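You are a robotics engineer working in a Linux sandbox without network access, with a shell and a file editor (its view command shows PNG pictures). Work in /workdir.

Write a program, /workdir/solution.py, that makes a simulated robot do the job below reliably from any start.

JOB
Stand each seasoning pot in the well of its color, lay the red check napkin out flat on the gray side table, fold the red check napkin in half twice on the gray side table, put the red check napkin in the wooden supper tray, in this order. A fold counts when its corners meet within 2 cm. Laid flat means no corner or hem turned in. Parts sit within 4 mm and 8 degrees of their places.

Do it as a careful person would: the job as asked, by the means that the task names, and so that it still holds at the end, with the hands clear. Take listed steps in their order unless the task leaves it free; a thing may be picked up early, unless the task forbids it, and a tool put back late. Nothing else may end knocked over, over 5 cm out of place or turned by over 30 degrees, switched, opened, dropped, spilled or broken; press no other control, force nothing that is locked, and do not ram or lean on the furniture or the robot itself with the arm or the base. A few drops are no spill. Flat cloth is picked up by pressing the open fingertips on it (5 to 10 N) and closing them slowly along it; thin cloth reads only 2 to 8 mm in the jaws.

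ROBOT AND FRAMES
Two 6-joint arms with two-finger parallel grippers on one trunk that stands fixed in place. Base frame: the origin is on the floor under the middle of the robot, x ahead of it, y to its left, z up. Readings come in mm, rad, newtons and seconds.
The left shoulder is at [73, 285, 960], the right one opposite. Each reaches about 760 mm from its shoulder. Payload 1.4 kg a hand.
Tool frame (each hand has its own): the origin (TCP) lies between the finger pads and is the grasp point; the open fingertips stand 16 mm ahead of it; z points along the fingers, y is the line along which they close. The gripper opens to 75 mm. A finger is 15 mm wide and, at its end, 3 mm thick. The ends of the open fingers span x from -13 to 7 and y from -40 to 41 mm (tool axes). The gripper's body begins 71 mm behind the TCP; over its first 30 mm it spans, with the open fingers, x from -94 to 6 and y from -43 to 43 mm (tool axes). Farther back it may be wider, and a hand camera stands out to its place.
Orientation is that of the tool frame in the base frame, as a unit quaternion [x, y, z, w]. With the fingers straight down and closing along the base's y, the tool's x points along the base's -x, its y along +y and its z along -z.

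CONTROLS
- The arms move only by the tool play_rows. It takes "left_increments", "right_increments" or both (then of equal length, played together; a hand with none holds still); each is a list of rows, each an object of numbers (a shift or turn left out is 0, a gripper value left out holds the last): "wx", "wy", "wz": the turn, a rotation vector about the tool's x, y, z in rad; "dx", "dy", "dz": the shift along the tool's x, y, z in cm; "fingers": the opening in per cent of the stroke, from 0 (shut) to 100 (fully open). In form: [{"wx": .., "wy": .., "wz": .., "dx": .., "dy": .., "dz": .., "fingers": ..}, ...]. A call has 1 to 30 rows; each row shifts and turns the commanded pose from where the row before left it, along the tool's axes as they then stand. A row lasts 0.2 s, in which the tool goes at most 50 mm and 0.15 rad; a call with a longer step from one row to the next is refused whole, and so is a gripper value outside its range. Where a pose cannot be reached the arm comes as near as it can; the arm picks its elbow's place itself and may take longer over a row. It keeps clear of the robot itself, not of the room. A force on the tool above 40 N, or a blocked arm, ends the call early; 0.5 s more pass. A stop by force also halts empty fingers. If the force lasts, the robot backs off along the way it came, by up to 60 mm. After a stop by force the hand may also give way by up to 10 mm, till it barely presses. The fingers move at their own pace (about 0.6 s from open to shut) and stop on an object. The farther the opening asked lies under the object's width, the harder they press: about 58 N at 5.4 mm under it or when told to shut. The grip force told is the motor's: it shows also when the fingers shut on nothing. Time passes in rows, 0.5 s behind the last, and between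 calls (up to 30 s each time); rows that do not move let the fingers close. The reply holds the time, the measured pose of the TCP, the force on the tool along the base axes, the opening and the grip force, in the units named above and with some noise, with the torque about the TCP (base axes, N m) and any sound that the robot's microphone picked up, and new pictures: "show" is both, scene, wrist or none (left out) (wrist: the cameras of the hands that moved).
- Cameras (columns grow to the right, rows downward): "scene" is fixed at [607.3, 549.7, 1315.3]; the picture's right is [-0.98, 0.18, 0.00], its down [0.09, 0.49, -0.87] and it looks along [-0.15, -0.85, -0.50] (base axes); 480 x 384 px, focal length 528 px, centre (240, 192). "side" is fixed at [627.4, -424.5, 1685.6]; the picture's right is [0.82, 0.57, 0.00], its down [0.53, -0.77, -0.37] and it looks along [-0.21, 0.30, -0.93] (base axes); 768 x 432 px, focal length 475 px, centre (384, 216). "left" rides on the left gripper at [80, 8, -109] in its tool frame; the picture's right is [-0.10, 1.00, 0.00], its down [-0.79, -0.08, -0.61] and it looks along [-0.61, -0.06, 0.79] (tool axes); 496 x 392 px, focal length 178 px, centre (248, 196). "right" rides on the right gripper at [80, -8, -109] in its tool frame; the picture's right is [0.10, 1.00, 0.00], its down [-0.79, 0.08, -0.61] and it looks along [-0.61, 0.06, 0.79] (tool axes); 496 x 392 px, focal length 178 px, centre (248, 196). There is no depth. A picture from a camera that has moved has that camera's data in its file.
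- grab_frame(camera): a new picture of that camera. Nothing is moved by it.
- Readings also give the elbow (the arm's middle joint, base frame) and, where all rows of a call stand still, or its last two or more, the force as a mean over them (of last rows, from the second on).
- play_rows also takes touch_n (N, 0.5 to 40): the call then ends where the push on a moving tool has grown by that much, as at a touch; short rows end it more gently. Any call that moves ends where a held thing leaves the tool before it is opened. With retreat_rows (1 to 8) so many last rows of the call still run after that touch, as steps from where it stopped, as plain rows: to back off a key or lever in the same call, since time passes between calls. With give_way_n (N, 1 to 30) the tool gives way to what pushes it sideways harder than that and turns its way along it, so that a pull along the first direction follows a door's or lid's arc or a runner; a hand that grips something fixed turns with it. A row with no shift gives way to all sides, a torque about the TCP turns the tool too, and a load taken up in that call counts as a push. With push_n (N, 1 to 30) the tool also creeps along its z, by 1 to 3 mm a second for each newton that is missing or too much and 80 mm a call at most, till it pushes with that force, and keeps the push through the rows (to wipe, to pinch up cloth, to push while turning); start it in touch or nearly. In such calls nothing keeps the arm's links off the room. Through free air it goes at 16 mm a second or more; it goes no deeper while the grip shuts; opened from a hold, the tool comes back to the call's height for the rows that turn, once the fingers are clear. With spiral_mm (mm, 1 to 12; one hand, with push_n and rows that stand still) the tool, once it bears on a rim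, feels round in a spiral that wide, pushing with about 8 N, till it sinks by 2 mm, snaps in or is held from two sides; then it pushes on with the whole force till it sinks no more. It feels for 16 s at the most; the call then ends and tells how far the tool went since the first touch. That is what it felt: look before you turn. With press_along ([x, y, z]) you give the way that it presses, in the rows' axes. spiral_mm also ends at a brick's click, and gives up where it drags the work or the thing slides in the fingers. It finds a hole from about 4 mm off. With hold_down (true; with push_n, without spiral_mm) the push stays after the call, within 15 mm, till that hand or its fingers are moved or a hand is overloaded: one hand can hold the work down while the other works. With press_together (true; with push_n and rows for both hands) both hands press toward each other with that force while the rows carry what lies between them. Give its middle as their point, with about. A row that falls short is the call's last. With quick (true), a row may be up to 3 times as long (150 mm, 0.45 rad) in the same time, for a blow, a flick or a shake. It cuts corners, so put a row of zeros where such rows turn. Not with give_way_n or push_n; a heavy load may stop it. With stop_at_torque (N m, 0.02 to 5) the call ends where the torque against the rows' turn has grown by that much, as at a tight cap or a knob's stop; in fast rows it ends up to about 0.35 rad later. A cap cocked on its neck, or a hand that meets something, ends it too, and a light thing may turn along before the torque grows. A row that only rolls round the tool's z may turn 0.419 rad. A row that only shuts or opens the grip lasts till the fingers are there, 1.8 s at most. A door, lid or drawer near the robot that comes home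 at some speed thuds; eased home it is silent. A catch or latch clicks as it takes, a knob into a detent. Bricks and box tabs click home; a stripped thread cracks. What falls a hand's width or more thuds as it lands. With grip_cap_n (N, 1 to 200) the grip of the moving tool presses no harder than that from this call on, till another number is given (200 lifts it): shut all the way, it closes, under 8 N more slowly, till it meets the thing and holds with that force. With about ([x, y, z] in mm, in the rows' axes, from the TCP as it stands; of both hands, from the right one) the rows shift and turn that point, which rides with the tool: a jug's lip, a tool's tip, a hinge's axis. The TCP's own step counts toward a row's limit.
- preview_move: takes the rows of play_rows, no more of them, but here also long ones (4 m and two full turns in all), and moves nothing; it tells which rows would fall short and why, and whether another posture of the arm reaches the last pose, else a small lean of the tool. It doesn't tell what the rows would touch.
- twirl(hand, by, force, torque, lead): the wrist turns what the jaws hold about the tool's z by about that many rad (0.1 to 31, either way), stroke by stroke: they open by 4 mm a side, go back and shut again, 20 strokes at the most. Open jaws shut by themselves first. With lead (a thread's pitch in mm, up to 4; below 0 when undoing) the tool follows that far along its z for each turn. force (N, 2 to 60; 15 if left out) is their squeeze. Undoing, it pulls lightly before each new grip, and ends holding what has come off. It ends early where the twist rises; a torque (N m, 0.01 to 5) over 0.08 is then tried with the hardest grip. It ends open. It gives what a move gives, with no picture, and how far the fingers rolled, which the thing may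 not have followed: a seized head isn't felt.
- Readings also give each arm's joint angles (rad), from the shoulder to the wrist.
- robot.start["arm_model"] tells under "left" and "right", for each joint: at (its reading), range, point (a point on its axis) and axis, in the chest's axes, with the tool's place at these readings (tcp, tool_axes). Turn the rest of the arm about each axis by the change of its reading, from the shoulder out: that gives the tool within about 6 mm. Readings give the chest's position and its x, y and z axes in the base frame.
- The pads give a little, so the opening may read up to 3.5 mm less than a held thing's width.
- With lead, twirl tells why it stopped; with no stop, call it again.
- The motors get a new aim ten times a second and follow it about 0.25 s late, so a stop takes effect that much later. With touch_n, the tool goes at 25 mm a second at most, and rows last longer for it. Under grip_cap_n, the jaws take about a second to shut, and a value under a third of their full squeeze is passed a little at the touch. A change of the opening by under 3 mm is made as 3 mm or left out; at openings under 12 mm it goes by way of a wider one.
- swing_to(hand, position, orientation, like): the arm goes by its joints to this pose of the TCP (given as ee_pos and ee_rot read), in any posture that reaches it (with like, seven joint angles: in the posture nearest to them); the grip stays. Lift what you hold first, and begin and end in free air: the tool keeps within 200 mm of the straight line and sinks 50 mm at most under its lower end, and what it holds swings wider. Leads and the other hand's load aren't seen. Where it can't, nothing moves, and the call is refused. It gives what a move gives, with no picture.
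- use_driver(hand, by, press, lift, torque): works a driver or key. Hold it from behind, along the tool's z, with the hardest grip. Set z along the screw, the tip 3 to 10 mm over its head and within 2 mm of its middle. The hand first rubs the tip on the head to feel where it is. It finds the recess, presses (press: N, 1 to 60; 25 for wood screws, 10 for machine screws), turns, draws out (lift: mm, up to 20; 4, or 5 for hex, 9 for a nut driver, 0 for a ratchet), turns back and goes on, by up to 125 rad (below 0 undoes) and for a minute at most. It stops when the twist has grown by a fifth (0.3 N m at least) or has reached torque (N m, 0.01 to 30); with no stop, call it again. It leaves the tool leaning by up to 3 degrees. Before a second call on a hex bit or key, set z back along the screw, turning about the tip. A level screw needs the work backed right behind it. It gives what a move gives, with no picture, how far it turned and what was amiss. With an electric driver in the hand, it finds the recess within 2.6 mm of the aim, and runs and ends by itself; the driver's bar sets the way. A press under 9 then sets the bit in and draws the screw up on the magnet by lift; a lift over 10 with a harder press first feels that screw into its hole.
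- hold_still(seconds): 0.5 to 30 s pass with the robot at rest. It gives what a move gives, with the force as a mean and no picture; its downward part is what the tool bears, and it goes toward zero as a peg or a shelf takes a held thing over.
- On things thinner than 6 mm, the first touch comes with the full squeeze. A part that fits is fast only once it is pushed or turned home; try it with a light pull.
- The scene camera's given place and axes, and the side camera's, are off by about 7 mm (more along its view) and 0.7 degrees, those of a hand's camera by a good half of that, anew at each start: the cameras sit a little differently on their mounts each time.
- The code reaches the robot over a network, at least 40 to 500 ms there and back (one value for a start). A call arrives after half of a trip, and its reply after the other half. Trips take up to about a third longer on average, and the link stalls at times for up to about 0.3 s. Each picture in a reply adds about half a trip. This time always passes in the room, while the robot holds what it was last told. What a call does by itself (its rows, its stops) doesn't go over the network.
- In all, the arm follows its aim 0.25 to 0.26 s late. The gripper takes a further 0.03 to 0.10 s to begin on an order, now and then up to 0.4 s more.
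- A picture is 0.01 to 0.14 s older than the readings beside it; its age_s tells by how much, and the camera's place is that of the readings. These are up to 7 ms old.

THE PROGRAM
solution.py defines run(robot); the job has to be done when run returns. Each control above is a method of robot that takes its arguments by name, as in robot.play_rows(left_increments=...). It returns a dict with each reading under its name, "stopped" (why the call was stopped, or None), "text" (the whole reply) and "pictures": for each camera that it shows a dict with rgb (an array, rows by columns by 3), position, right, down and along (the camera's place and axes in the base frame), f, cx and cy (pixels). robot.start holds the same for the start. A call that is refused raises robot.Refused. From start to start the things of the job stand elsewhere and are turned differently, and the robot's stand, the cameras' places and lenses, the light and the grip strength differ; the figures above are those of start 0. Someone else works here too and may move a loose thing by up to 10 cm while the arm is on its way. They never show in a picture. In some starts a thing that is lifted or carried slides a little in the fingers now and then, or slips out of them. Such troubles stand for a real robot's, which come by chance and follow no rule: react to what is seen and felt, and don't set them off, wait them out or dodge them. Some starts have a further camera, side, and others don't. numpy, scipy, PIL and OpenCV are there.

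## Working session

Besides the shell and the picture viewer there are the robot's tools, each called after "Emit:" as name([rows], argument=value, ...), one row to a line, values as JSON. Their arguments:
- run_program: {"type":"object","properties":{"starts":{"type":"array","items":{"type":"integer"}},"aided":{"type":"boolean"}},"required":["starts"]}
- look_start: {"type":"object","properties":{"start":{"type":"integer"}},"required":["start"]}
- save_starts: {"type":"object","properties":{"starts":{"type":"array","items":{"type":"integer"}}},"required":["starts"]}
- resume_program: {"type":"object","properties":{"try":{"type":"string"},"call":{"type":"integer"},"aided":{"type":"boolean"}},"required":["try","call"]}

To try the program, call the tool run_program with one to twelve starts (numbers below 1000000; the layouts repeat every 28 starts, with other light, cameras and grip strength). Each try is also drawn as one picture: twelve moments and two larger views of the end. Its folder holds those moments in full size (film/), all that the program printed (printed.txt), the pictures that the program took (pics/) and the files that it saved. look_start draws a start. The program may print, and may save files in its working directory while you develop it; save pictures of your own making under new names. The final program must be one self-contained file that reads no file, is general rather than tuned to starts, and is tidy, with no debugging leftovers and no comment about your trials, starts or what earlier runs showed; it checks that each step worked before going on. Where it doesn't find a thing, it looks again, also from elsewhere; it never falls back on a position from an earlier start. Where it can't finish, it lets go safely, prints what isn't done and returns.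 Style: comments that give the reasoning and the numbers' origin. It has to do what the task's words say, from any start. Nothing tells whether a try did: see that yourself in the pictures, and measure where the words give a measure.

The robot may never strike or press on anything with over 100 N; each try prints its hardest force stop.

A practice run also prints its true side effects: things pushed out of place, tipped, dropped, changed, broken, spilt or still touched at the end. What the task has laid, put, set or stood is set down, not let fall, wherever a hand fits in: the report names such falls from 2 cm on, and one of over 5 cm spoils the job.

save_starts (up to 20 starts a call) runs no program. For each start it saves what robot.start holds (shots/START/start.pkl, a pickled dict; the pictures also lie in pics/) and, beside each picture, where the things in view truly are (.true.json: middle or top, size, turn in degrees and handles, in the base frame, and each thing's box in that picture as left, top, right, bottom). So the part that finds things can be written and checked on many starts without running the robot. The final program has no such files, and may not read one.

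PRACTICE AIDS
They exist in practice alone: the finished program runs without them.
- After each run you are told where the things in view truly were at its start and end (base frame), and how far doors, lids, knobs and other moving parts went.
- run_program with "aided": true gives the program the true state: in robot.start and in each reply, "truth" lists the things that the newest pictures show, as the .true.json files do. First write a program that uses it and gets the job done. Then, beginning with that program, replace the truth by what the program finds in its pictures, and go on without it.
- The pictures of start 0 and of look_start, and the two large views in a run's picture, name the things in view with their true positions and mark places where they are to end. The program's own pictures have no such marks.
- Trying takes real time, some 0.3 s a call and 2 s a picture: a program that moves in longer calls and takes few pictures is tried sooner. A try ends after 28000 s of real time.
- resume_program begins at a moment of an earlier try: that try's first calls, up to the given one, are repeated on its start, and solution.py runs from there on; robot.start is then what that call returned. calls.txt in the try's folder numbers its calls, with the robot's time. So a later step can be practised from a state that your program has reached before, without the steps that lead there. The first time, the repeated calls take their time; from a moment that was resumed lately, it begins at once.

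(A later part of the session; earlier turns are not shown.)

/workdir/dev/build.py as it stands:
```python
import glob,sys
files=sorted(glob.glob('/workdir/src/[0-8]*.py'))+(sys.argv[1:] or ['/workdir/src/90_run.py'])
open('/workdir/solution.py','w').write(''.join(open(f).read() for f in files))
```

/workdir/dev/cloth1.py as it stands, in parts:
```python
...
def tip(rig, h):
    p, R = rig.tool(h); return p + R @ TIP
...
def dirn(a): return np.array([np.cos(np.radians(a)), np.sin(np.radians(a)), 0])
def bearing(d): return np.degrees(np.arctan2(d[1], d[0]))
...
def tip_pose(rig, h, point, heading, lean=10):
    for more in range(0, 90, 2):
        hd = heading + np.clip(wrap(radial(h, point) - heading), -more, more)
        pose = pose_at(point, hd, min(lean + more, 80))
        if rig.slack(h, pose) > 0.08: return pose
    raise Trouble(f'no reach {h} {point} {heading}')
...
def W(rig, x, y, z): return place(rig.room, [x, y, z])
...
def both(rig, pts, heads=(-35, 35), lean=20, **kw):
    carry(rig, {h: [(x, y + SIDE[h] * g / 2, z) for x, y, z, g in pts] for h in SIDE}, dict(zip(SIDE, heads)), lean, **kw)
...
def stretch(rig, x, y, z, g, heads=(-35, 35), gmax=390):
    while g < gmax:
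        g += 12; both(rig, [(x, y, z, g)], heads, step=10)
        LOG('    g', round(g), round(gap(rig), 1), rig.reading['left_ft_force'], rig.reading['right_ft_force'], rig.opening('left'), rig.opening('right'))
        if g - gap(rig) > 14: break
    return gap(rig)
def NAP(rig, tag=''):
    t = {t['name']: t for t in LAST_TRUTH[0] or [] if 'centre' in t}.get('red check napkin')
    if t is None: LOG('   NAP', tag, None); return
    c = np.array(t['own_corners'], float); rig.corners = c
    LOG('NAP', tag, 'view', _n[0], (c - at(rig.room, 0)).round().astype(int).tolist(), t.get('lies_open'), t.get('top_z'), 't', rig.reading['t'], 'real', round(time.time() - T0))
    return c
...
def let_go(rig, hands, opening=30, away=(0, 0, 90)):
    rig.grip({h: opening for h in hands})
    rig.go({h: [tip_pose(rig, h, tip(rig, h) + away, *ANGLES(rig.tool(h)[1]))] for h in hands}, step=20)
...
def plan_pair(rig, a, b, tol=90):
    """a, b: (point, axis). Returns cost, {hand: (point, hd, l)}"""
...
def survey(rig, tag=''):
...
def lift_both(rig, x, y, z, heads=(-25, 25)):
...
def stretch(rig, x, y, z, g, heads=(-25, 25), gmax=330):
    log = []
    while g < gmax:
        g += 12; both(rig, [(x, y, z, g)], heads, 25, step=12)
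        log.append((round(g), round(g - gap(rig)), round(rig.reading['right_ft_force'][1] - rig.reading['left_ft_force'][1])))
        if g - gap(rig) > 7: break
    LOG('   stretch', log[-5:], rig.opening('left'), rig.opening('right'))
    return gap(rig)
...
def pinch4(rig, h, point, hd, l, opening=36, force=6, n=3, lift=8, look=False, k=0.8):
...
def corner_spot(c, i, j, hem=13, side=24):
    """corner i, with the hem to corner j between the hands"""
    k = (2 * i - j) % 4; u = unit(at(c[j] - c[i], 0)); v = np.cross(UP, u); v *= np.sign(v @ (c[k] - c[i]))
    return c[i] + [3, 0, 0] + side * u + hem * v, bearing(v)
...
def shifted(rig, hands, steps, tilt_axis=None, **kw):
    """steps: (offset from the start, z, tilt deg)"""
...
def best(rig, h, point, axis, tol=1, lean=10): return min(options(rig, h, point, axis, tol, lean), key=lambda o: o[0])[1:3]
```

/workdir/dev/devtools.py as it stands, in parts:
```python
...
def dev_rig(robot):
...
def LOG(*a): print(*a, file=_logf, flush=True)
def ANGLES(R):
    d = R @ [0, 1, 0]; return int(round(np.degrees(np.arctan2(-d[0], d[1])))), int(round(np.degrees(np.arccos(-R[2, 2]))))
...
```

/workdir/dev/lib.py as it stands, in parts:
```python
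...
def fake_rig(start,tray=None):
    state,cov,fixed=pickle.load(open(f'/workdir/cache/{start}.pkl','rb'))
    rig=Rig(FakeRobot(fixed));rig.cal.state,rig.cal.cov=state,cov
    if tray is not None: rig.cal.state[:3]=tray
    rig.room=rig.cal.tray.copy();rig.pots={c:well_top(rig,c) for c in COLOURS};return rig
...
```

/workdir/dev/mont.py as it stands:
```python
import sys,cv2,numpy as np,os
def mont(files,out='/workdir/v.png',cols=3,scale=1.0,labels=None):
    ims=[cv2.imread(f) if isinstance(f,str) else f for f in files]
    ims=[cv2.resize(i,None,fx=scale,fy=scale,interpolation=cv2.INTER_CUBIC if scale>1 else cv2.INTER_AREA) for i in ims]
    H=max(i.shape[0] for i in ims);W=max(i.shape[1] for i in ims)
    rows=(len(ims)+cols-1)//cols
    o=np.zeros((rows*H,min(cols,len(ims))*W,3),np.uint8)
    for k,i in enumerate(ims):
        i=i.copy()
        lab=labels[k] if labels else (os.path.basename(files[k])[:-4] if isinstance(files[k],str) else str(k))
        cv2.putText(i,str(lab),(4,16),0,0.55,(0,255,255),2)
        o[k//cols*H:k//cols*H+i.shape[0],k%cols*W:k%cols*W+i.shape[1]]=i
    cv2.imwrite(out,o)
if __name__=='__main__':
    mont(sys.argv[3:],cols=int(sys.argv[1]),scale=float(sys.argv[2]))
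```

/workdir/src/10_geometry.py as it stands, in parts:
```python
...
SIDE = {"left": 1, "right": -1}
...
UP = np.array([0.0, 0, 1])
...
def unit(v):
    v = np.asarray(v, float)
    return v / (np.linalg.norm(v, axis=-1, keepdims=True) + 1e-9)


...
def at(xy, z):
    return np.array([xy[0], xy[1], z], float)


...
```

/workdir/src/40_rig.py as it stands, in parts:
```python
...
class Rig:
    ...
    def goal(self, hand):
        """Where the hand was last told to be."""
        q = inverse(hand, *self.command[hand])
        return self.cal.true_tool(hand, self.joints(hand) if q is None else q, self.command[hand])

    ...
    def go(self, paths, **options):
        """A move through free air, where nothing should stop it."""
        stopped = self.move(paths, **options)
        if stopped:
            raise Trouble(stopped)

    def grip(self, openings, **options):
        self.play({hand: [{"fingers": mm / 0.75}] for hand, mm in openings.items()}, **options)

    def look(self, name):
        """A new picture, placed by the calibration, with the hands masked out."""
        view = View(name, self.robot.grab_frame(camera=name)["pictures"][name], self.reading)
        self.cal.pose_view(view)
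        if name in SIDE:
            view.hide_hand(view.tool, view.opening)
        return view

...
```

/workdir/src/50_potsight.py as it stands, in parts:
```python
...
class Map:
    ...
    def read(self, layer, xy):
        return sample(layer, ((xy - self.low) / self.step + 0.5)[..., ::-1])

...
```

View /workdir/start0/pics/000_side.png

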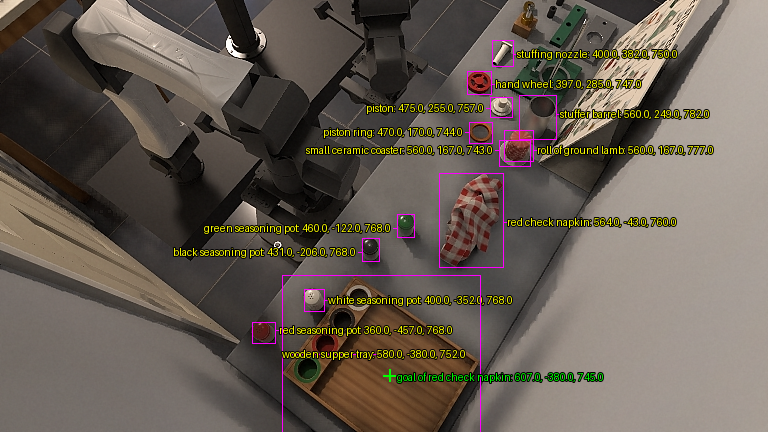

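```bash
cd /workdir && cat > dev/e13.py <<'EOF'
def run(robot):
    rig = dev_rig(robot)
    rig.look('scene'); c = NAP(rig, 'start')
    c[3, 1] += 5; c[3, 0] -= 15
    plan = plan_pair(rig, corner_spot(c, 2, 3), corner_spot(c, 3, 2), 25)
    for h in SIDE: pinch4(rig, h, *plan[1][h]); 
    y = 313; heads = (-15, 15)
    g = lift_both(rig, -190, y, 1045, heads); g = stretch(rig, -190, y, 1045, g - 12, heads) - 3; rig.look('scene'); NAP(rig, 'taut')
    both(rig, [(-215, y, 1045, g), (-190, y, 1027, g), (-150, y, 1000, g), (-90, y, 960, g), (0, y, 890, g), (40, y, 850, g)], heads, 15, step=15)
    rig.look('scene'); NAP(rig, 'half')
    both(rig, [(0, y, 860, g), (-50, y, 850, g), (-100, y, 815, g)], heads, 10, step=15)
    rig.look('scene'); c = NAP(rig, 'back'); rig.look('right'); rig.look('left')
    ends = {'left': corner_spot(c * [1, 1, 0] + [0, 0, 743], 0, 1)[0], 'right': corner_spot(c * [1, 1, 0] + [0, 0, 743], 1, 0)[0]}
    u = unit(at(c[0] - c[1], 0)); v = np.cross(u, UP)
    ends = {'left': at(c[0], 0) + [3, 0, 0] - 13 * u + 13 * v, 'right': at(c[1], 0) + [3, 0, 0] + 13 * u + 13 * v}
    LOG(ends, g)
    for dx, z in ((15, 775), (0, 752), (0, 746)):
        rig.go({h: [tip_pose(rig, h, at(ends[h] + dx * v, z), hd, 10)] for h, hd in zip(SIDE, heads)}, step=10)
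    LOG([tip(rig, h) for h in SIDE]); rig.look('right'); rig.look('left')
    let_go(rig, SIDE, 36)
    survey(rig, 'fold1')
    print(open('log.txt').read())
EOF
python3 dev/build.py dev/devtools.py dev/cloth1.py dev/e13.py
```

```text
(no output)
```

Emit:
resume_program(try="026_start2", call=237, aided=true)

```text
start 2: the program ran to its end; ended at 438 s after 40 calls; force stops 0; side effects: none; picture: runs/030_start2/film.png
truly, at the start (base frame, mm): white seasoning pot middle [329.0, -428.0, 768.0], turned -112.0 degrees; black seasoning pot middle [310.0, -197.0, 768.0], turned -134.0 degrees; red seasoning pot middle [338.0, -493.0, 768.0], turned 104.0 degrees; green seasoning pot middle [311.0, -328.0, 768.0], turned 124.0 degrees; red check napkin middle [563.0, -46.0, 759.0], its own corners [[503.0, -40.0, 743.0], [545.0, -116.0, 741.0], [611.0, -105.0, 741.0], [561.0, 63.0, 741.0]], 21% lying open; gray side table top [485.0, 65.0, 740.0], turned -90.0 degrees; wooden supper tray top [557.0, -380.0, 745.0], turned -90.0 degrees; wooden supper tray middle [530.0, -380.0, 752.0], turned -90.0 degrees; piston ring middle [420.0, 170.0, 744.0], turned -90.0 degrees; roll of ground lamb middle [510.0, 167.0, 777.0], turned -90.0 degrees; small ceramic coaster middle [510.0, 167.0, 743.0], turned 0.0 degrees; piston middle [425.0, 255.0, 757.0], turned -90.0 degrees; hand wheel middle [347.0, 285.0, 747.0], turned -90.0 degrees; stuffer barrel middle [510.0, 249.0, 782.0], turned -90.0 degrees
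truly, at the end (base frame, mm): white seasoning pot middle [420.0, -299.0, 774.0], turned -112.0 degrees; black seasoning pot middle [419.0, -353.0, 774.0], turned -135.0 degrees; red seasoning pot middle [418.0, -407.0, 774.0], turned 178.0 degrees; green seasoning pot middle [420.0, -461.0, 774.0], turned 123.0 degrees; red check napkin middle [503.0, -77.0, 748.0], its own corners [[479.0, 58.0, 741.0], [462.0, -203.0, 741.0], [454.0, -198.0, 747.0], [509.0, 60.0, 741.0]], 34% lying open; gray side table top [485.0, 65.0, 740.0], turned -90.0 degrees; wooden supper tray top [557.0, -380.0, 745.0], turned -90.0 degrees; hand wheel middle [347.0, 285.0, 747.0], turned -90.0 degrees; stuffing nozzle middle [350.0, 382.0, 750.0], turned 0.0 degrees; spindle holder middle [355.0, 490.0, 755.0], turned -90.0 degrees; piston middle [425.0, 255.0, 757.0], turned -90.0 degrees; piston ring middle [420.0, 170.0, 744.0], turned -90.0 degrees; stuffer base middle [473.0, 385.0, 820.0], turned -90.0 degrees; stuffer barrel middle [510.0, 249.0, 782.0], turned -90.0 degrees; wooden supper tray middle [530.0, -380.0, 752.0], turned -90.0 degrees; roll of ground lamb middle [510.0, 167.0, 777.0], turned -90.0 degrees
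NAP start view 1 [[64, 454, 748], [69, 184, 753], [-224, 177, 743], [-204, 465, 758]] 0.96 758.0 t 371.8 real 2
   pinch left [330.6  63.8] hd -1 lean 12 near [0.6 0.4 5. ] pressed [ 0.3  0.6 -3.9] [-1.9, 1.4, 11.3] shut [ 1.1 -0.5 -3.4] w 1.6 t 383.6
   pinch right [ 326.4 -181.2] hd -1 lean 12 near [-0.3  0.2  4. ] pressed [-0.5 -0.  -1.5] [0.1, -0.6, 9.7] shut [ 0.8  4.7 -1.8] w 1.9 t 398.9
   lift gaps [85, 85, 84, 85, 87, 90, 90, 90] 47.0
   stretch [(242, 1, -1), (254, 6, 5), (266, 12, 8)] 1.6 1.9
NAP taut view 2 [[-107, 434, 809], [-146, 172, 822], [-215, 179, 1040], [-191, 448, 1039]] 0.21 1059.0 t 405.9 real 61
NAP half view 3 [[-48, 442, 741], [-69, 173, 740], [15, 180, 848], [41, 445, 842]] 0.46 862.0 t 412.4 real 73
NAP back view 4 [[-48, 442, 741], [-70, 173, 740], [-125, 179, 816], [-102, 446, 806]] 0.4 824.0 t 416.0 real 80
{'left': array([500.9,  46. ,   0. ]), 'right': array([ 481. , -197.1,    0. ])} 250.87163469072618
[array([501.8,  44.6, 746.8]), array([ 482.4, -196.3,  747.7])]
NAP fold1 view 10 [[-55, 440, 741], [-72, 179, 741], [-80, 184, 747], [-25, 442, 741]] 0.34 781.0 t 435.1 real 105
```

```bash
cd /workdir/dev && python3 pv.py 030_start2 2,3,4,5,6,7,8,o10
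```

```text
(no output)
```

View /workdir/v.png

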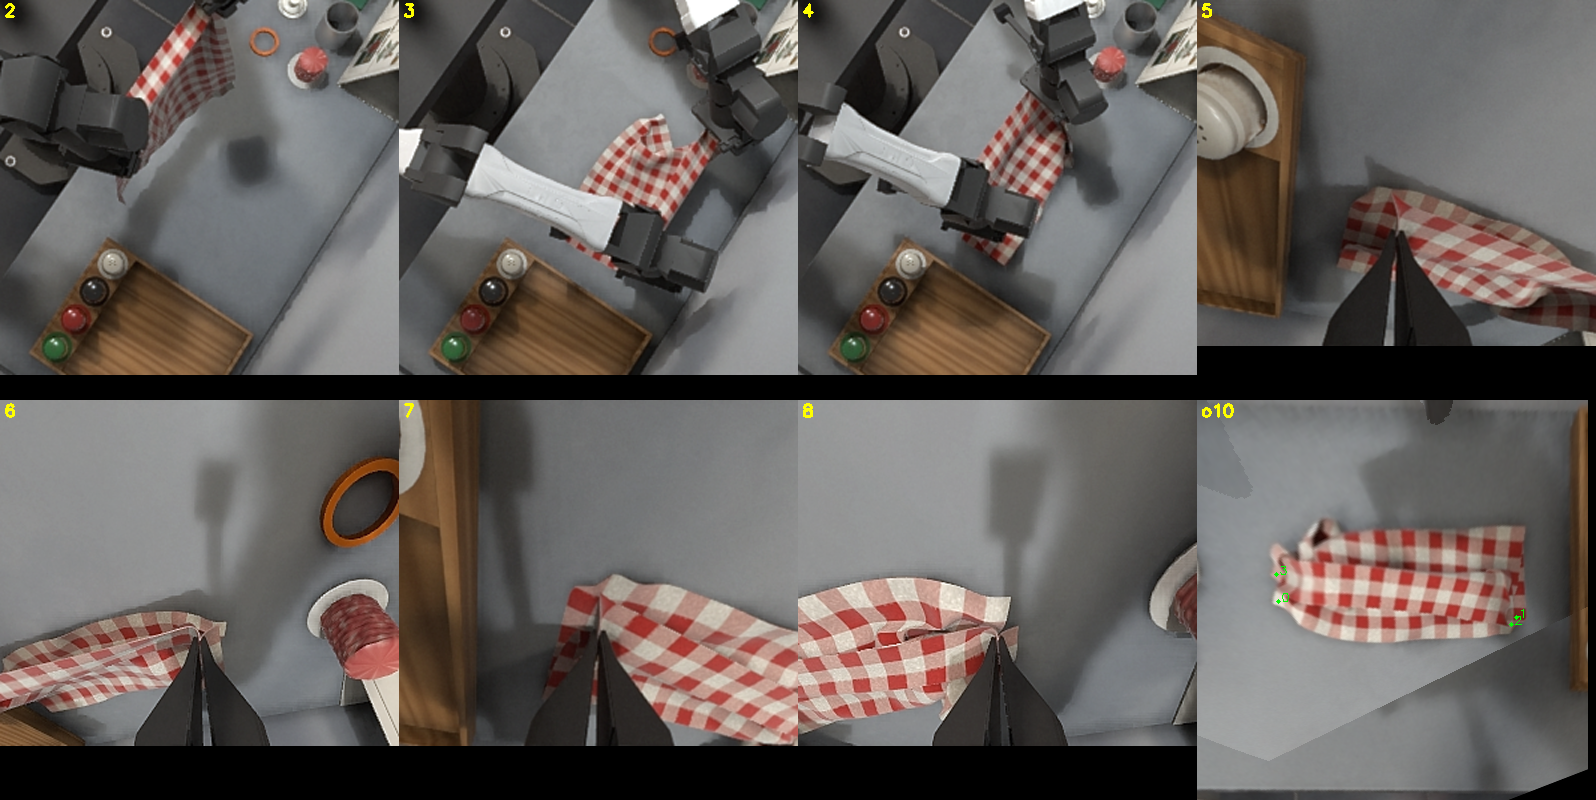

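View /workdir/runs/030_start2/film.png

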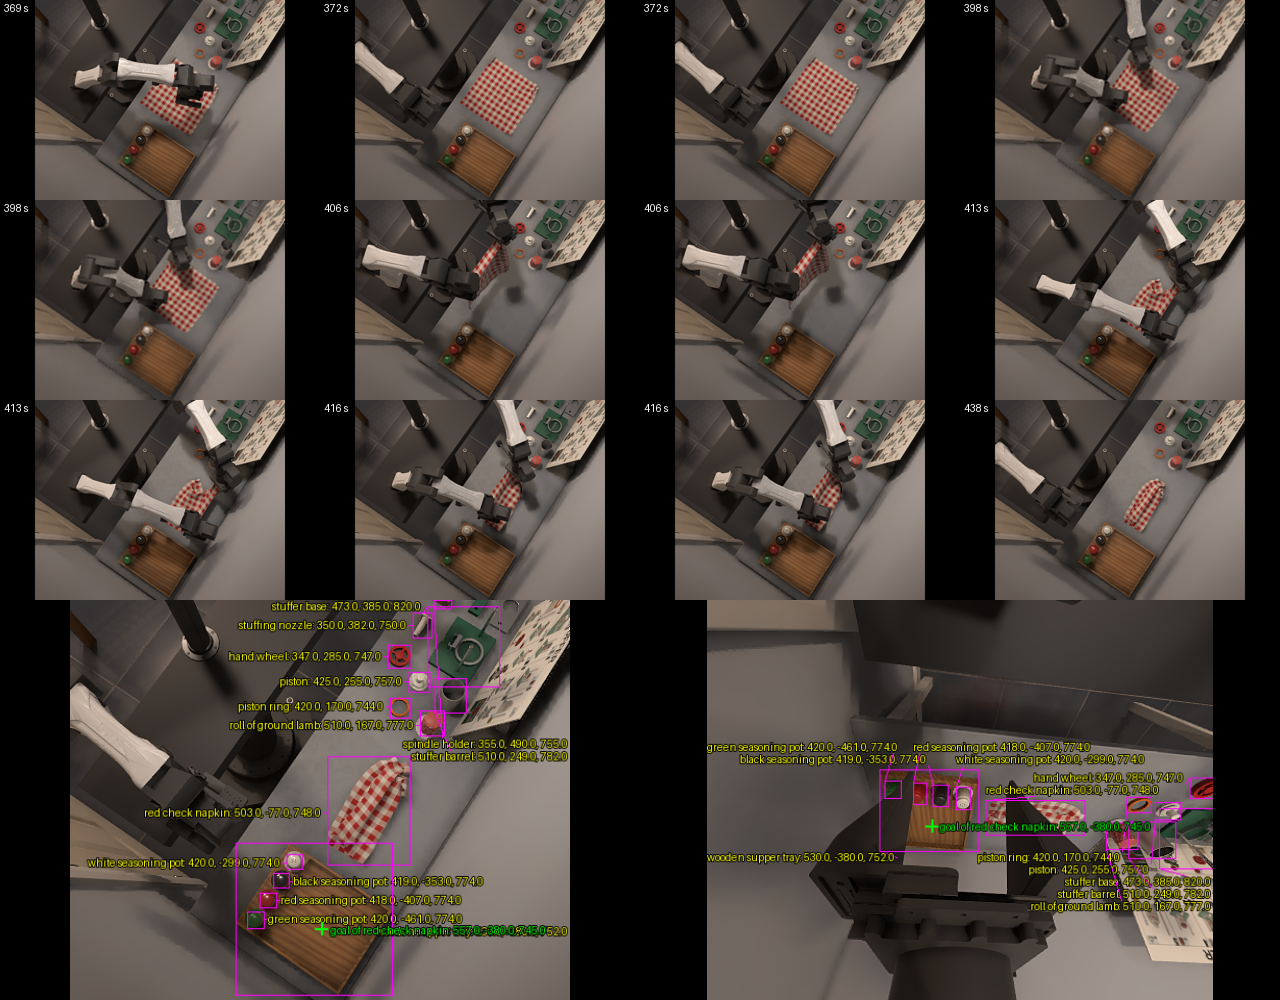

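```bash
cd /workdir && cat runs/026_start2/log.txt | tail -20; grep -h "NAP taut" runs/023_*/log.txt; ls runs/030_start2/film
```

```text
NAP start view 1 [[-37, 505, 741], [6, 220, 746], [-231, 201, 768], [-219, 462, 745]] 0.8 771.0 t 311.7 real 2
   pinch left [490.7  97.3] hd 0 lean 12 near [ 0.8 -0.1  4.1] pressed [-0.   0.8 -4.8] [2.9, -1.4, 8.0] shut [ 0.5  1.2 -4.7] w 1.3 t 323.8
NAP left view 4 [[-33, 483, 742], [12, 249, 746], [-221, 207, 767], [-199, 466, 741]] 0.78 769.0 t 323.8 real 15
   pinch right [ 526.6 -140.2] hd 15 lean 12 near [0.9 0.9 5.1] pressed [0.4 0.6 0.2] [2.3, 1.0, 7.7] shut [ 0.2  3.  -0.3] w 1.6 t 336.2
NAP right view 7 [[-33, 483, 742], [4, 246, 758], [-221, 206, 767], [-199, 466, 741]] 0.79 769.0 t 336.2 real 35
   lift gaps [87, 87, 86, 86, 86, 86, 87, 88] 9.0
   stretch [(252, 5, 4), (264, 13, 10)] 1.3 1.6
NAP taut view 8 [[-195, 443, 1047], [-190, 193, 1068], [-275, 188, 796], [-221, 467, 803]] 0.19 1068.0 t 343.6 real 51
NAP low view 9 [[60, 439, 756], [60, 195, 777], [-223, 177, 743], [-204, 465, 758]] 0.92 777.0 t 352.7 real 71
[array([587.6,  50.2, 745.8]), array([ 586.2, -191.5,  746.8])]
NAP free view 15 [[64, 454, 748], [69, 184, 753], [-224, 177, 743], [-204, 465, 758]] 0.96 758.0 t 368.9 real 89
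NAP taut view 39 [[49, 263, 970], [55, 232, 923], [73, 350, 854], [35, 440, 1022]] 0.15 1067.0 t 225.0 real 271
NAP taut view 42 [[64, 399, 826], [42, 285, 798], [66, 234, 1050], [50, 423, 1022]] 0.13 1077.0 t 272.6 real 339
NAP taut view 45 [[75, 422, 793], [65, 427, 1043], [75, 206, 1027], [18, 257, 830]] 0.11 1053.0 t 324.9 real 411
NAP taut view 47 [[37, 331, 861], [59, 192, 984], [90, 311, 909], [35, 463, 1027]] 0.22 1072.0 t 252.7 real 237
NAP taut view 50 [[83, 455, 831], [38, 260, 790], [73, 220, 1061], [45, 445, 1015]] 0.16 1076.0 t 304.8 real 315
NAP taut view 39 [[7, 309, 891], [15, 253, 998], [94, 249, 886], [39, 424, 1058]] 0.17 1061.0 t 238.2 real 236
NAP taut view 42 [[36, 468, 807], [70, 250, 771], [71, 219, 1057], [28, 447, 1062]] 0.1 1070.0 t 289.5 real 312
NAP taut view 39 [[100, 237, 881], [84, 232, 1025], [43, 434, 1054], [78, 351, 789]] 0.11 1067.0 t 245.2 real 264
NAP taut view 42 [[56, 192, 758], [0, 427, 779], [52, 433, 1055], [91, 219, 1035]] 0.1 1056.0 t 303.3 real 340
00_369s.png
01_372s.png
02_372s.png
03_398s.png
04_398s.png
05_406s.png
06_406s.png
07_413s.png
08_413s.png
09_416s.png
10_416s.png
11_438s.png
```

```bash
cd /workdir/dev && cat > t24.py <<'EOF'
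from lib import *
exec(open('cloth1.py').read())
for tray in [(530,-380),(580,-380),(530,-330),(480,-330),(530,-430),(530,-480),(580,-330),(580,-480)]:
    rig=fake_rig(2,[*tray,0]);out=[]
    for x in (-100,-70,-40):
      for half in (135,100):
        for turn in (0,):
            c=W(rig,x,313,743);u=dirn(90+turn)
            p=plan_pair(rig,(c+half*u,90+turn),(c-half*u,90+turn),1)
            out.append((x,half,None if p is None else [(int(v[1]),v[2]) for v in p[1].values()]))
    print(tray,out)
EOF
python3 t24.py
```

```text
(530, -380) [(-100, 135, [(-90, 12), (90, 12)]), (-100, 100, [(-90, 18), (90, 18)]), (-70, 135, [(-90, 12), (90, 12)]), (-70, 100, [(-90, 18), (90, 18)]), (-40, 135, [(-90, 12), (90, 12)]), (-40, 100, [(-90, 18), (90, 18)])]
(580, -380) [(-100, 135, [(-90, 12), (90, 12)]), (-100, 100, [(-90, 18), (90, 18)]), (-70, 135, [(-90, 12), (90, 12)]), (-70, 100, [(-90, 18), (90, 18)]), (-40, 135, [(-90, 18), (90, 12)]), (-40, 100, [(-90, 24), (90, 12)])]
(530, -330) [(-100, 135, [(-90, 12), (90, 12)]), (-100, 100, [(-90, 18), (90, 18)]), (-70, 135, [(-90, 12), (90, 12)]), (-70, 100, [(-90, 18), (90, 18)]), (-40, 135, [(-90, 12), (90, 12)]), (-40, 100, [(-90, 18), (90, 18)])]
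(480, -330) [(-100, 135, [(-90, 12), (90, 12)]), (-100, 100, [(-90, 18), (90, 18)]), (-70, 135, [(-90, 12), (90, 12)]), (-70, 100, [(-90, 18), (90, 18)]), (-40, 135, [(-90, 12), (90, 12)]), (-40, 100, [(-90, 18), (90, 18)])]
(530, -430) [(-100, 135, [(-90, 12), (90, 12)]), (-100, 100, [(-90, 18), (90, 18)]), (-70, 135, [(-90, 12), (90, 12)]), (-70, 100, [(-90, 18), (90, 18)]), (-40, 135, [(-90, 12), (90, 12)]), (-40, 100, [(-90, 18), (90, 18)])]
(530, -480) [(-100, 135, [(-90, 12), (-90, 12)]), (-100, 100, [(-90, 18), (90, 18)]), (-70, 135, [(-90, 12), (-90, 12)]), (-70, 100, [(-90, 18), (90, 18)]), (-40, 135, [(-90, 18), (-90, 12)]), (-40, 100, None)]
(580, -330) [(-100, 135, [(-90, 12), (90, 12)]), (-100, 100, [(-90, 18), (90, 18)]), (-70, 135, [(-90, 12), (90, 12)]), (-70, 100, [(-90, 18), (90, 18)]), (-40, 135, [(-90, 12), (90, 12)]), (-40, 100, [(-90, 18), (90, 18)])]
(580, -480) [(-100, 135, [(-90, 18), (-90, 12)]), (-100, 100, [(-90, 24), (90, 12)]), (-70, 135, None), (-70, 100, None), (-40, 135, None), (-40, 100, None)]
```

```bash
cd /workdir && cat > dev/e14.py <<'EOF'
def run(robot):
    rig = dev_rig(robot)
    rig.look('scene'); c = NAP(rig, 'start') + [3, 0, 0]
    l, r = (c[0] + c[3]) / 2 + [-4, 0, 0], (c[1] + c[2]) / 2
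    u = unit(at(l - r, 0))
    plan = plan_pair(rig, (l - 30 * u, bearing(u)), (r + 30 * u, bearing(u)), 1)
    for h in SIDE: pinch4(rig, h, *plan[1][h], opening=30, look=True)
    rig.anchor = {h: (tip(rig, h), ANGLES(rig.goal(h)[1])) for h in SIDE}; d = -np.cross(u, UP); ax = np.cross(UP, d)
    shifted(rig, SIDE, [(0 * d, 830, 0), (-30 * d, 920, 0)], step=15); rig.look('scene'); NAP(rig, 'hang'); rig.look('right')
    shifted(rig, SIDE, [(-50 * d, 920, 0), (-30 * d, 895, 0), (10 * d, 865, 0), (60 * d, 820, 0)], step=12); rig.look('scene'); NAP(rig, 'mid'); rig.look('right')
    shifted(rig, SIDE, [(110 * d, 775, 10), (130 * d, 752, 20)], ax, step=12); rig.look('scene'); NAP(rig, 'low'); rig.look('right')
    rig.grip({h: 24 for h in SIDE})
    rig.go({h: [(rig.goal(h)[0] - rig.goal(h)[1][:, 2] * 40, rig.goal(h)[1]), tip_pose(rig, h, at(tip(rig, h), 850), *rig.anchor[h][1])] for h in SIDE}, step=15)
    survey(rig, 'fold1')
    print(open('log.txt').read())
EOF
python3 dev/build.py dev/devtools.py dev/cloth1.py dev/e14.py
```

```text
(no output)
```

Emit:
resume_program(try="026_start2", call=237, aided=true)

```text
start 2: the program ran to its end; ended at 458 s after 41 calls; force stops 0; side effects: none; picture: runs/031_start2/film.png
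truly, at the start (base frame, mm): white seasoning pot middle [329.0, -428.0, 768.0], turned -112.0 degrees; black seasoning pot middle [310.0, -197.0, 768.0], turned -134.0 degrees; red seasoning pot middle [338.0, -493.0, 768.0], turned 104.0 degrees; green seasoning pot middle [311.0, -328.0, 768.0], turned 124.0 degrees; red check napkin middle [563.0, -46.0, 759.0], its own corners [[503.0, -40.0, 743.0], [545.0, -116.0, 741.0], [611.0, -105.0, 741.0], [561.0, 63.0, 741.0]], 21% lying open; gray side table top [485.0, 65.0, 740.0], turned -90.0 degrees; wooden supper tray top [557.0, -380.0, 745.0], turned -90.0 degrees; wooden supper tray middle [530.0, -380.0, 752.0], turned -90.0 degrees; piston ring middle [420.0, 170.0, 744.0], turned -90.0 degrees; roll of ground lamb middle [510.0, 167.0, 777.0], turned -90.0 degrees; small ceramic coaster middle [510.0, 167.0, 743.0], turned 0.0 degrees; piston middle [425.0, 255.0, 757.0], turned -90.0 degrees; hand wheel middle [347.0, 285.0, 747.0], turned -90.0 degrees; stuffer barrel middle [510.0, 249.0, 782.0], turned -90.0 degrees
truly, at the end (base frame, mm): white seasoning pot middle [420.0, -299.0, 774.0], turned -112.0 degrees; black seasoning pot middle [419.0, -353.0, 774.0], turned -135.0 degrees; red seasoning pot middle [418.0, -407.0, 774.0], turned 178.0 degrees; green seasoning pot middle [420.0, -461.0, 774.0], turned 123.0 degrees; red check napkin middle [386.0, -61.0, 744.0], its own corners [[450.0, 85.0, 748.0], [458.0, -196.0, 757.0], [393.0, -208.0, 741.0], [414.0, 78.0, 741.0]], 48% lying open; gray side table top [485.0, 65.0, 740.0], turned -90.0 degrees; wooden supper tray top [557.0, -380.0, 745.0], turned -90.0 degrees; hand wheel middle [347.0, 285.0, 747.0], turned -90.0 degrees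; stuffing nozzle middle [350.0, 382.0, 750.0], turned 0.0 degrees; spindle holder middle [355.0, 490.0, 755.0], turned -90.0 degrees; piston middle [425.0, 255.0, 757.0], turned -90.0 degrees; piston ring middle [420.0, 170.0, 744.0], turned -90.0 degrees; stuffer base middle [473.0, 385.0, 820.0], turned -90.0 degrees; stuffer barrel middle [510.0, 249.0, 782.0], turned -90.0 degrees; wooden supper tray middle [530.0, -380.0, 752.0], turned -90.0 degrees; roll of ground lamb middle [510.0, 167.0, 777.0], turned -90.0 degrees
NAP start view 1 [[64, 454, 748], [69, 184, 753], [-224, 177, 743], [-204, 465, 758]] 0.96 758.0 t 371.8 real 2
   pinch left [462.6  47.5] hd -91 lean 12 near [-0.2 -0.7  5.8] pressed [ 0.1  0.4 -4.1] [2.6, -1.6, 7.4] shut [ 1.2 -0.3 -4. ] w 1.9 t 398.7
   pinch right [ 459.9 -171.5] hd 89 lean 12 near [0.9 0.3 4.5] pressed [ 0.2 -0.5 -1. ] [1.0, -0.4, 8.0] shut [ 2.1 -0.2 -1.4] w 1.9 t 427.3
   path [(62, np.float64(0.09)), (98, np.float64(0.12))]
NAP hang view 8 [[-29, 465, 797], [-20, 187, 790], [-58, 171, 792], [-89, 457, 801]] 0.14 935.0 t 431.1 real 101
   path [(43, np.float64(0.09)), (88, np.float64(0.09))]
NAP mid view 10 [[-58, 463, 748], [-51, 187, 751], [-119, 174, 741], [-126, 453, 741]] 0.31 843.0 t 435.8 real 112
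   path [(51, np.float64(0.85)), (63, np.float64(0.52))]
NAP low view 12 [[-83, 467, 748], [-76, 185, 756], [-141, 174, 741], [-120, 460, 741]] 0.46 777.0 t 439.2 real 120
NAP fold1 view 15 [[-84, 467, 748], [-76, 186, 757], [-141, 174, 741], [-120, 460, 741]] 0.48 767.0 t 454.7 real 135
```

```bash
cd /workdir/dev && python3 pv.py 031_start2 6,7,8,9,10,11,13,o15
```

```text
(no output)
```

View /workdir/v.png

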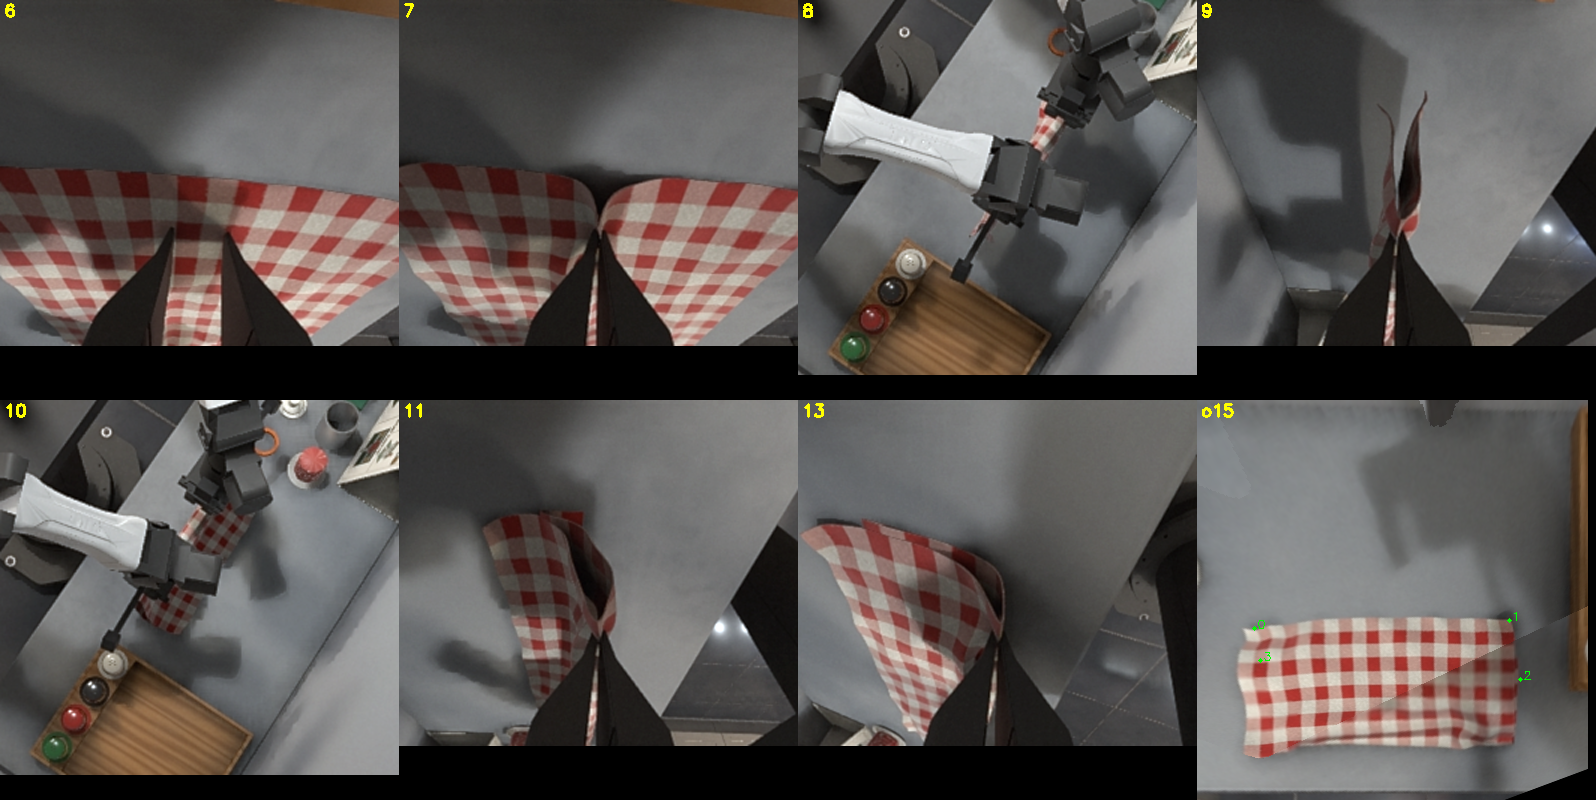

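```bash
cd /workdir && tail -32 runs/031_start2/calls.txt | cut -c1-150 | head -24; cat > dev/e15.py <<'EOF'
def run(robot):
    rig = dev_rig(robot)
    u = unit(at(tip(rig, 'left') - tip(rig, 'right'), 0))
    rig.anchor = {h: (tip(rig, h), ANGLES(rig.goal(h)[1])) for h in SIDE}; d = -np.cross(u, UP); ax = np.cross(UP, d)
    LOG(rig.anchor)
    shifted(rig, SIDE, [(0 * d, 830, 0), (-20 * d, 910, 10), (-60 * d, 900, 40)], ax, step=15); rig.look('scene'); NAP(rig, 'hang'); rig.look('right')
    shifted(rig, SIDE, [(-40 * d, 865, 40), (10 * d, 840, 40)], ax, step=12); rig.look('scene'); NAP(rig, 'mid'); rig.look('right')
    shifted(rig, SIDE, [(60 * d, 805, 40), (110 * d, 770, 40), (130 * d, 752, 40)], ax, step=12); rig.look('scene'); NAP(rig, 'low'); rig.look('right')
    rig.grip({h: 16 for h in SIDE})
    rig.go({h: [(rig.goal(h)[0] - rig.goal(h)[1][:, 2] * 40, rig.goal(h)[1]), tip_pose(rig, h, at(tip(rig, h), 850), *rig.anchor[h][1])] for h in SIDE}, step=15)
    survey(rig, 'fold1')
    print(open('log.txt').read())
EOF
python3 dev/build.py dev/devtools.py dev/cloth1.py dev/e15.py
```

```text
247 398.7 s play_rows
248 399.0 s grab_frame
249 402.5 s play_rows
250 403.7 s play_rows
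251 405.2 s play_rows
252 406.2 s play_rows
253 407.2 s play_rows
254 408.1 s play_rows
255 408.3 s grab_frame
256 410.2 s play_rows
257 410.5 s grab_frame
258 426.4 s play_rows
259 427.3 s play_rows
260 427.6 s grab_frame
261 431.1 s play_rows
262 431.3 s grab_frame
263 431.7 s grab_frame
264 435.8 s play_rows
265 436.0 s grab_frame
266 436.4 s grab_frame
267 439.2 s play_rows
268 439.5 s grab_frame
269 439.9 s grab_frame
270 441.1 s play_rows
```

Emit:
resume_program(try="031_start2", call=260, aided=true)

```text
start 2: the program ran to its end; ended at 459 s after 18 calls; force stops 0; side effects: none; picture: runs/032_start2/film.png
truly, at the start (base frame, mm): white seasoning pot middle [329.0, -428.0, 768.0], turned -112.0 degrees; black seasoning pot middle [310.0, -197.0, 768.0], turned -134.0 degrees; red seasoning pot middle [338.0, -493.0, 768.0], turned 104.0 degrees; green seasoning pot middle [311.0, -328.0, 768.0], turned 124.0 degrees; red check napkin middle [563.0, -46.0, 759.0], its own corners [[503.0, -40.0, 743.0], [545.0, -116.0, 741.0], [611.0, -105.0, 741.0], [561.0, 63.0, 741.0]], 21% lying open; gray side table top [485.0, 65.0, 740.0], turned -90.0 degrees; wooden supper tray top [557.0, -380.0, 745.0], turned -90.0 degrees; wooden supper tray middle [530.0, -380.0, 752.0], turned -90.0 degrees; piston ring middle [420.0, 170.0, 744.0], turned -90.0 degrees; roll of ground lamb middle [510.0, 167.0, 777.0], turned -90.0 degrees; small ceramic coaster middle [510.0, 167.0, 743.0], turned 0.0 degrees; piston middle [425.0, 255.0, 757.0], turned -90.0 degrees; hand wheel middle [347.0, 285.0, 747.0], turned -90.0 degrees; stuffer barrel middle [510.0, 249.0, 782.0], turned -90.0 degrees
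truly, at the end (base frame, mm): white seasoning pot middle [420.0, -299.0, 774.0], turned -112.0 degrees; black seasoning pot middle [419.0, -353.0, 774.0], turned -135.0 degrees; red seasoning pot middle [418.0, -407.0, 774.0], turned 178.0 degrees; green seasoning pot middle [420.0, -461.0, 774.0], turned 123.0 degrees; red check napkin middle [392.0, -62.0, 743.0], its own corners [[452.0, 83.0, 761.0], [460.0, -200.0, 752.0], [460.0, -209.0, 744.0], [428.0, 73.0, 741.0]], 49% lying open; gray side table top [485.0, 65.0, 740.0], turned -90.0 degrees; wooden supper tray top [557.0, -380.0, 745.0], turned -90.0 degrees; hand wheel middle [347.0, 285.0, 747.0], turned -90.0 degrees; stuffing nozzle middle [350.0, 382.0, 750.0], turned 0.0 degrees; spindle middle [355.0, 490.0, 784.0], turned 0.0 degrees; spindle holder middle [355.0, 490.0, 755.0], turned -90.0 degrees; piston middle [425.0, 255.0, 757.0], turned -90.0 degrees; piston ring middle [420.0, 170.0, 744.0], turned -90.0 degrees; stuffer base middle [473.0, 385.0, 820.0], turned -90.0 degrees; brass nut middle [333.0, 557.0, 747.0], turned 0.0 degrees; stuffer barrel middle [510.0, 249.0, 782.0], turned -90.0 degrees
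{'left': (array([462.6,  47.2, 742. ]), (-91, 12)), 'right': (array([ 460.5, -171.5,  745.4]), (90, 12))}
   path [(73, np.float64(0.48)), (98, np.float64(0.51))]
NAP hang view 1 [[9, 460, 774], [2, 183, 769], [-29, 174, 765], [-33, 459, 772]] 0.12 909.0 t 431.9 real 81
   path [(78, np.float64(1.01)), (93, np.float64(0.71))]
NAP mid view 3 [[-27, 462, 741], [-20, 181, 742], [-41, 172, 741], [-67, 455, 741]] 0.24 852.0 t 435.3 real 90
   path [(22, np.float64(0.64)), (28, np.float64(0.25))]
NAP low view 5 [[-80, 467, 756], [-73, 183, 753], [-74, 174, 744], [-106, 456, 741]] 0.46 771.0 t 439.8 real 102
NAP fold1 view 8 [[-82, 465, 761], [-74, 182, 752], [-74, 173, 744], [-106, 455, 741]] 0.49 761.0 t 455.9 real 114
```

```bash
cd /workdir/dev && python3 pv.py 032_start2 1,2,3,4,5,6,o8
```

```text
(no output)
```

View /workdir/v.png

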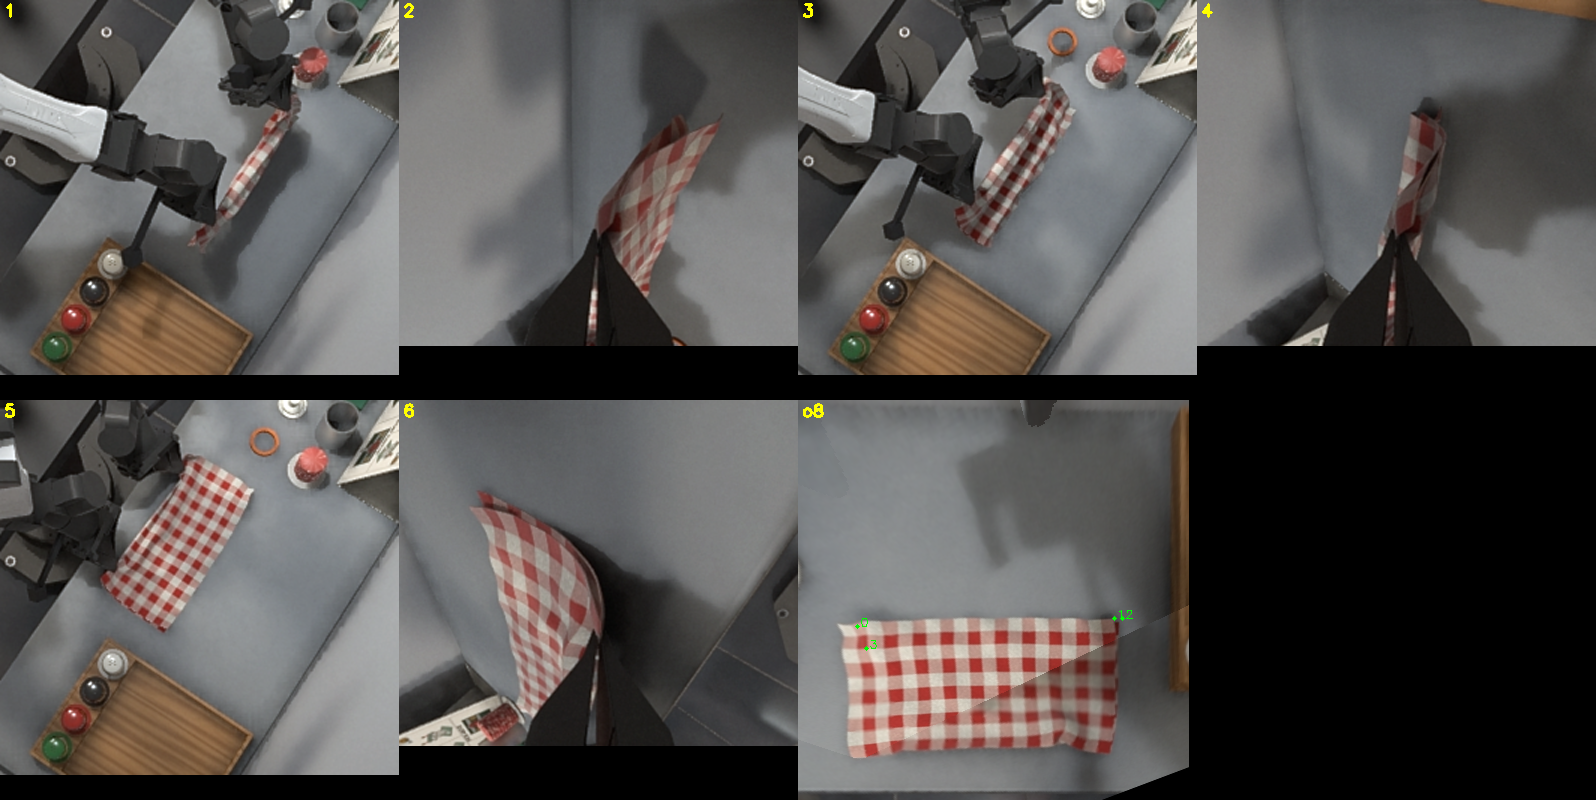

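```bash
cd /workdir && tail -2 runs/032_start2/calls.txt; cat > dev/e16.py <<'EOF'
def run(robot):
    rig = dev_rig(robot)
    m = W(rig, -143, 321, 743); a = 0
    pinch4(rig, 'right', m, *best(rig, 'right', m, a), opening=30, force=8, look=True)
    H = ['right']
    rig.anchor = {h: (tip(rig, h), ANGLES(rig.goal(h)[1])) for h in H}; d = dirn(a - 90); ax = np.cross(UP, d)
    shifted(rig, H, [(0 * d, 830, 0), (-20 * d, 910, 0)], ax, step=15); rig.look('scene'); NAP(rig, 'hang'); rig.look('right')
    shifted(rig, H, [(-100 * d, 900, 40)], ax, step=15); rig.look('scene'); NAP(rig, 'hang'); rig.look('right')
    shifted(rig, H, [(-80 * d, 865, 40), (-30 * d, 840, 40)], ax, step=12); rig.look('scene'); NAP(rig, 'mid'); rig.look('right')
    shifted(rig, H, [(20 * d, 805, 40), (70 * d, 770, 40), (90 * d, 752, 40)], ax, step=12); rig.look('scene'); NAP(rig, 'low'); rig.look('right')
    rig.grip({h: 16 for h in H})
    rig.go({h: [(rig.goal(h)[0] - rig.goal(h)[1][:, 2] * 40, rig.goal(h)[1]), tip_pose(rig, h, at(tip(rig, h), 850), *rig.anchor[h][1])] for h in H}, step=15)
    survey(rig, 'fold2')
    print(open('log.txt').read())
EOF
python3 dev/build.py dev/devtools.py dev/cloth1.py dev/e16.py
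```

```text
277 456.1 s grab_frame
278 458.9 s play_rows
```

Emit:
resume_program(try="032_start2", call=278, aided=true)

```text
start 2: the program ran to its end; ended at 505 s after 31 calls; force stops 0; side effects: none; picture: runs/033_start2/film.png
truly, at the start (base frame, mm): white seasoning pot middle [329.0, -428.0, 768.0], turned -112.0 degrees; black seasoning pot middle [310.0, -197.0, 768.0], turned -134.0 degrees; red seasoning pot middle [338.0, -493.0, 768.0], turned 104.0 degrees; green seasoning pot middle [311.0, -328.0, 768.0], turned 124.0 degrees; red check napkin middle [563.0, -46.0, 759.0], its own corners [[503.0, -40.0, 743.0], [545.0, -116.0, 741.0], [611.0, -105.0, 741.0], [561.0, 63.0, 741.0]], 21% lying open; gray side table top [485.0, 65.0, 740.0], turned -90.0 degrees; wooden supper tray top [557.0, -380.0, 745.0], turned -90.0 degrees; wooden supper tray middle [530.0, -380.0, 752.0], turned -90.0 degrees; piston ring middle [420.0, 170.0, 744.0], turned -90.0 degrees; roll of ground lamb middle [510.0, 167.0, 777.0], turned -90.0 degrees; small ceramic coaster middle [510.0, 167.0, 743.0], turned 0.0 degrees; piston middle [425.0, 255.0, 757.0], turned -90.0 degrees; hand wheel middle [347.0, 285.0, 747.0], turned -90.0 degrees; stuffer barrel middle [510.0, 249.0, 782.0], turned -90.0 degrees
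truly, at the end (base frame, mm): white seasoning pot middle [420.0, -299.0, 774.0], turned -112.0 degrees; black seasoning pot middle [419.0, -353.0, 774.0], turned -135.0 degrees; red seasoning pot middle [418.0, -407.0, 774.0], turned 178.0 degrees; green seasoning pot middle [420.0, -461.0, 774.0], turned 123.0 degrees; red check napkin middle [392.0, -63.0, 743.0], its own corners [[450.0, 79.0, 767.0], [461.0, -201.0, 752.0], [460.0, -209.0, 744.0], [433.0, 75.0, 741.0]], 48% lying open; gray side table top [485.0, 65.0, 740.0], turned -90.0 degrees; wooden supper tray top [557.0, -380.0, 745.0], turned -90.0 degrees; hand wheel middle [347.0, 285.0, 747.0], turned -90.0 degrees; stuffing nozzle middle [350.0, 382.0, 750.0], turned 0.0 degrees; spindle holder middle [355.0, 490.0, 755.0], turned -90.0 degrees; piston middle [425.0, 255.0, 757.0], turned -90.0 degrees; piston ring middle [420.0, 170.0, 744.0], turned -90.0 degrees; stuffer base middle [473.0, 385.0, 820.0], turned -90.0 degrees; stuffer barrel middle [510.0, 249.0, 782.0], turned -90.0 degrees; wooden supper tray middle [530.0, -380.0, 752.0], turned -90.0 degrees; roll of ground lamb middle [510.0, 167.0, 777.0], turned -90.0 degrees
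   pinch right [391. -61.] hd 0 lean 12 near [-0.1  0.6  4.7] pressed [-0.6 -0.2  0.1] [-1.8, -1.3, 8.0] shut [ 0.8  1.5 -0.4] w 0.0 t 476.1
   path [(115, np.float64(0.37))]
NAP hang view 4 [[-84, 461, 767], [-74, 181, 752], [-74, 173, 744], [-101, 457, 741]] 0.48 767.0 t 479.7 real 57
   path [(99, np.float64(1.13))]
NAP hang view 6 [[-84, 461, 767], [-74, 181, 752], [-74, 173, 744], [-101, 457, 741]] 0.48 767.0 t 482.5 real 58
   path [(114, np.float64(1.05))]
NAP mid view 8 [[-84, 461, 767], [-74, 181, 752], [-74, 173, 744], [-101, 457, 741]] 0.48 767.0 t 485.8 real 61
   path [(41, np.float64(0.91))]
NAP low view 10 [[-84, 461, 767], [-74, 181, 752], [-74, 173, 744], [-101, 457, 741]] 0.48 767.0 t 490.4 real 63
NAP fold2 view 13 [[-84, 461, 767], [-73, 181, 752], [-74, 173, 744], [-101, 457, 741]] 0.48 767.0 t 501.5 real 71
```

```bash
cd /workdir/dev && python3 pv.py 033_start2 3,4,5,7,9,10,11,o13
```

```text
(no output)
```

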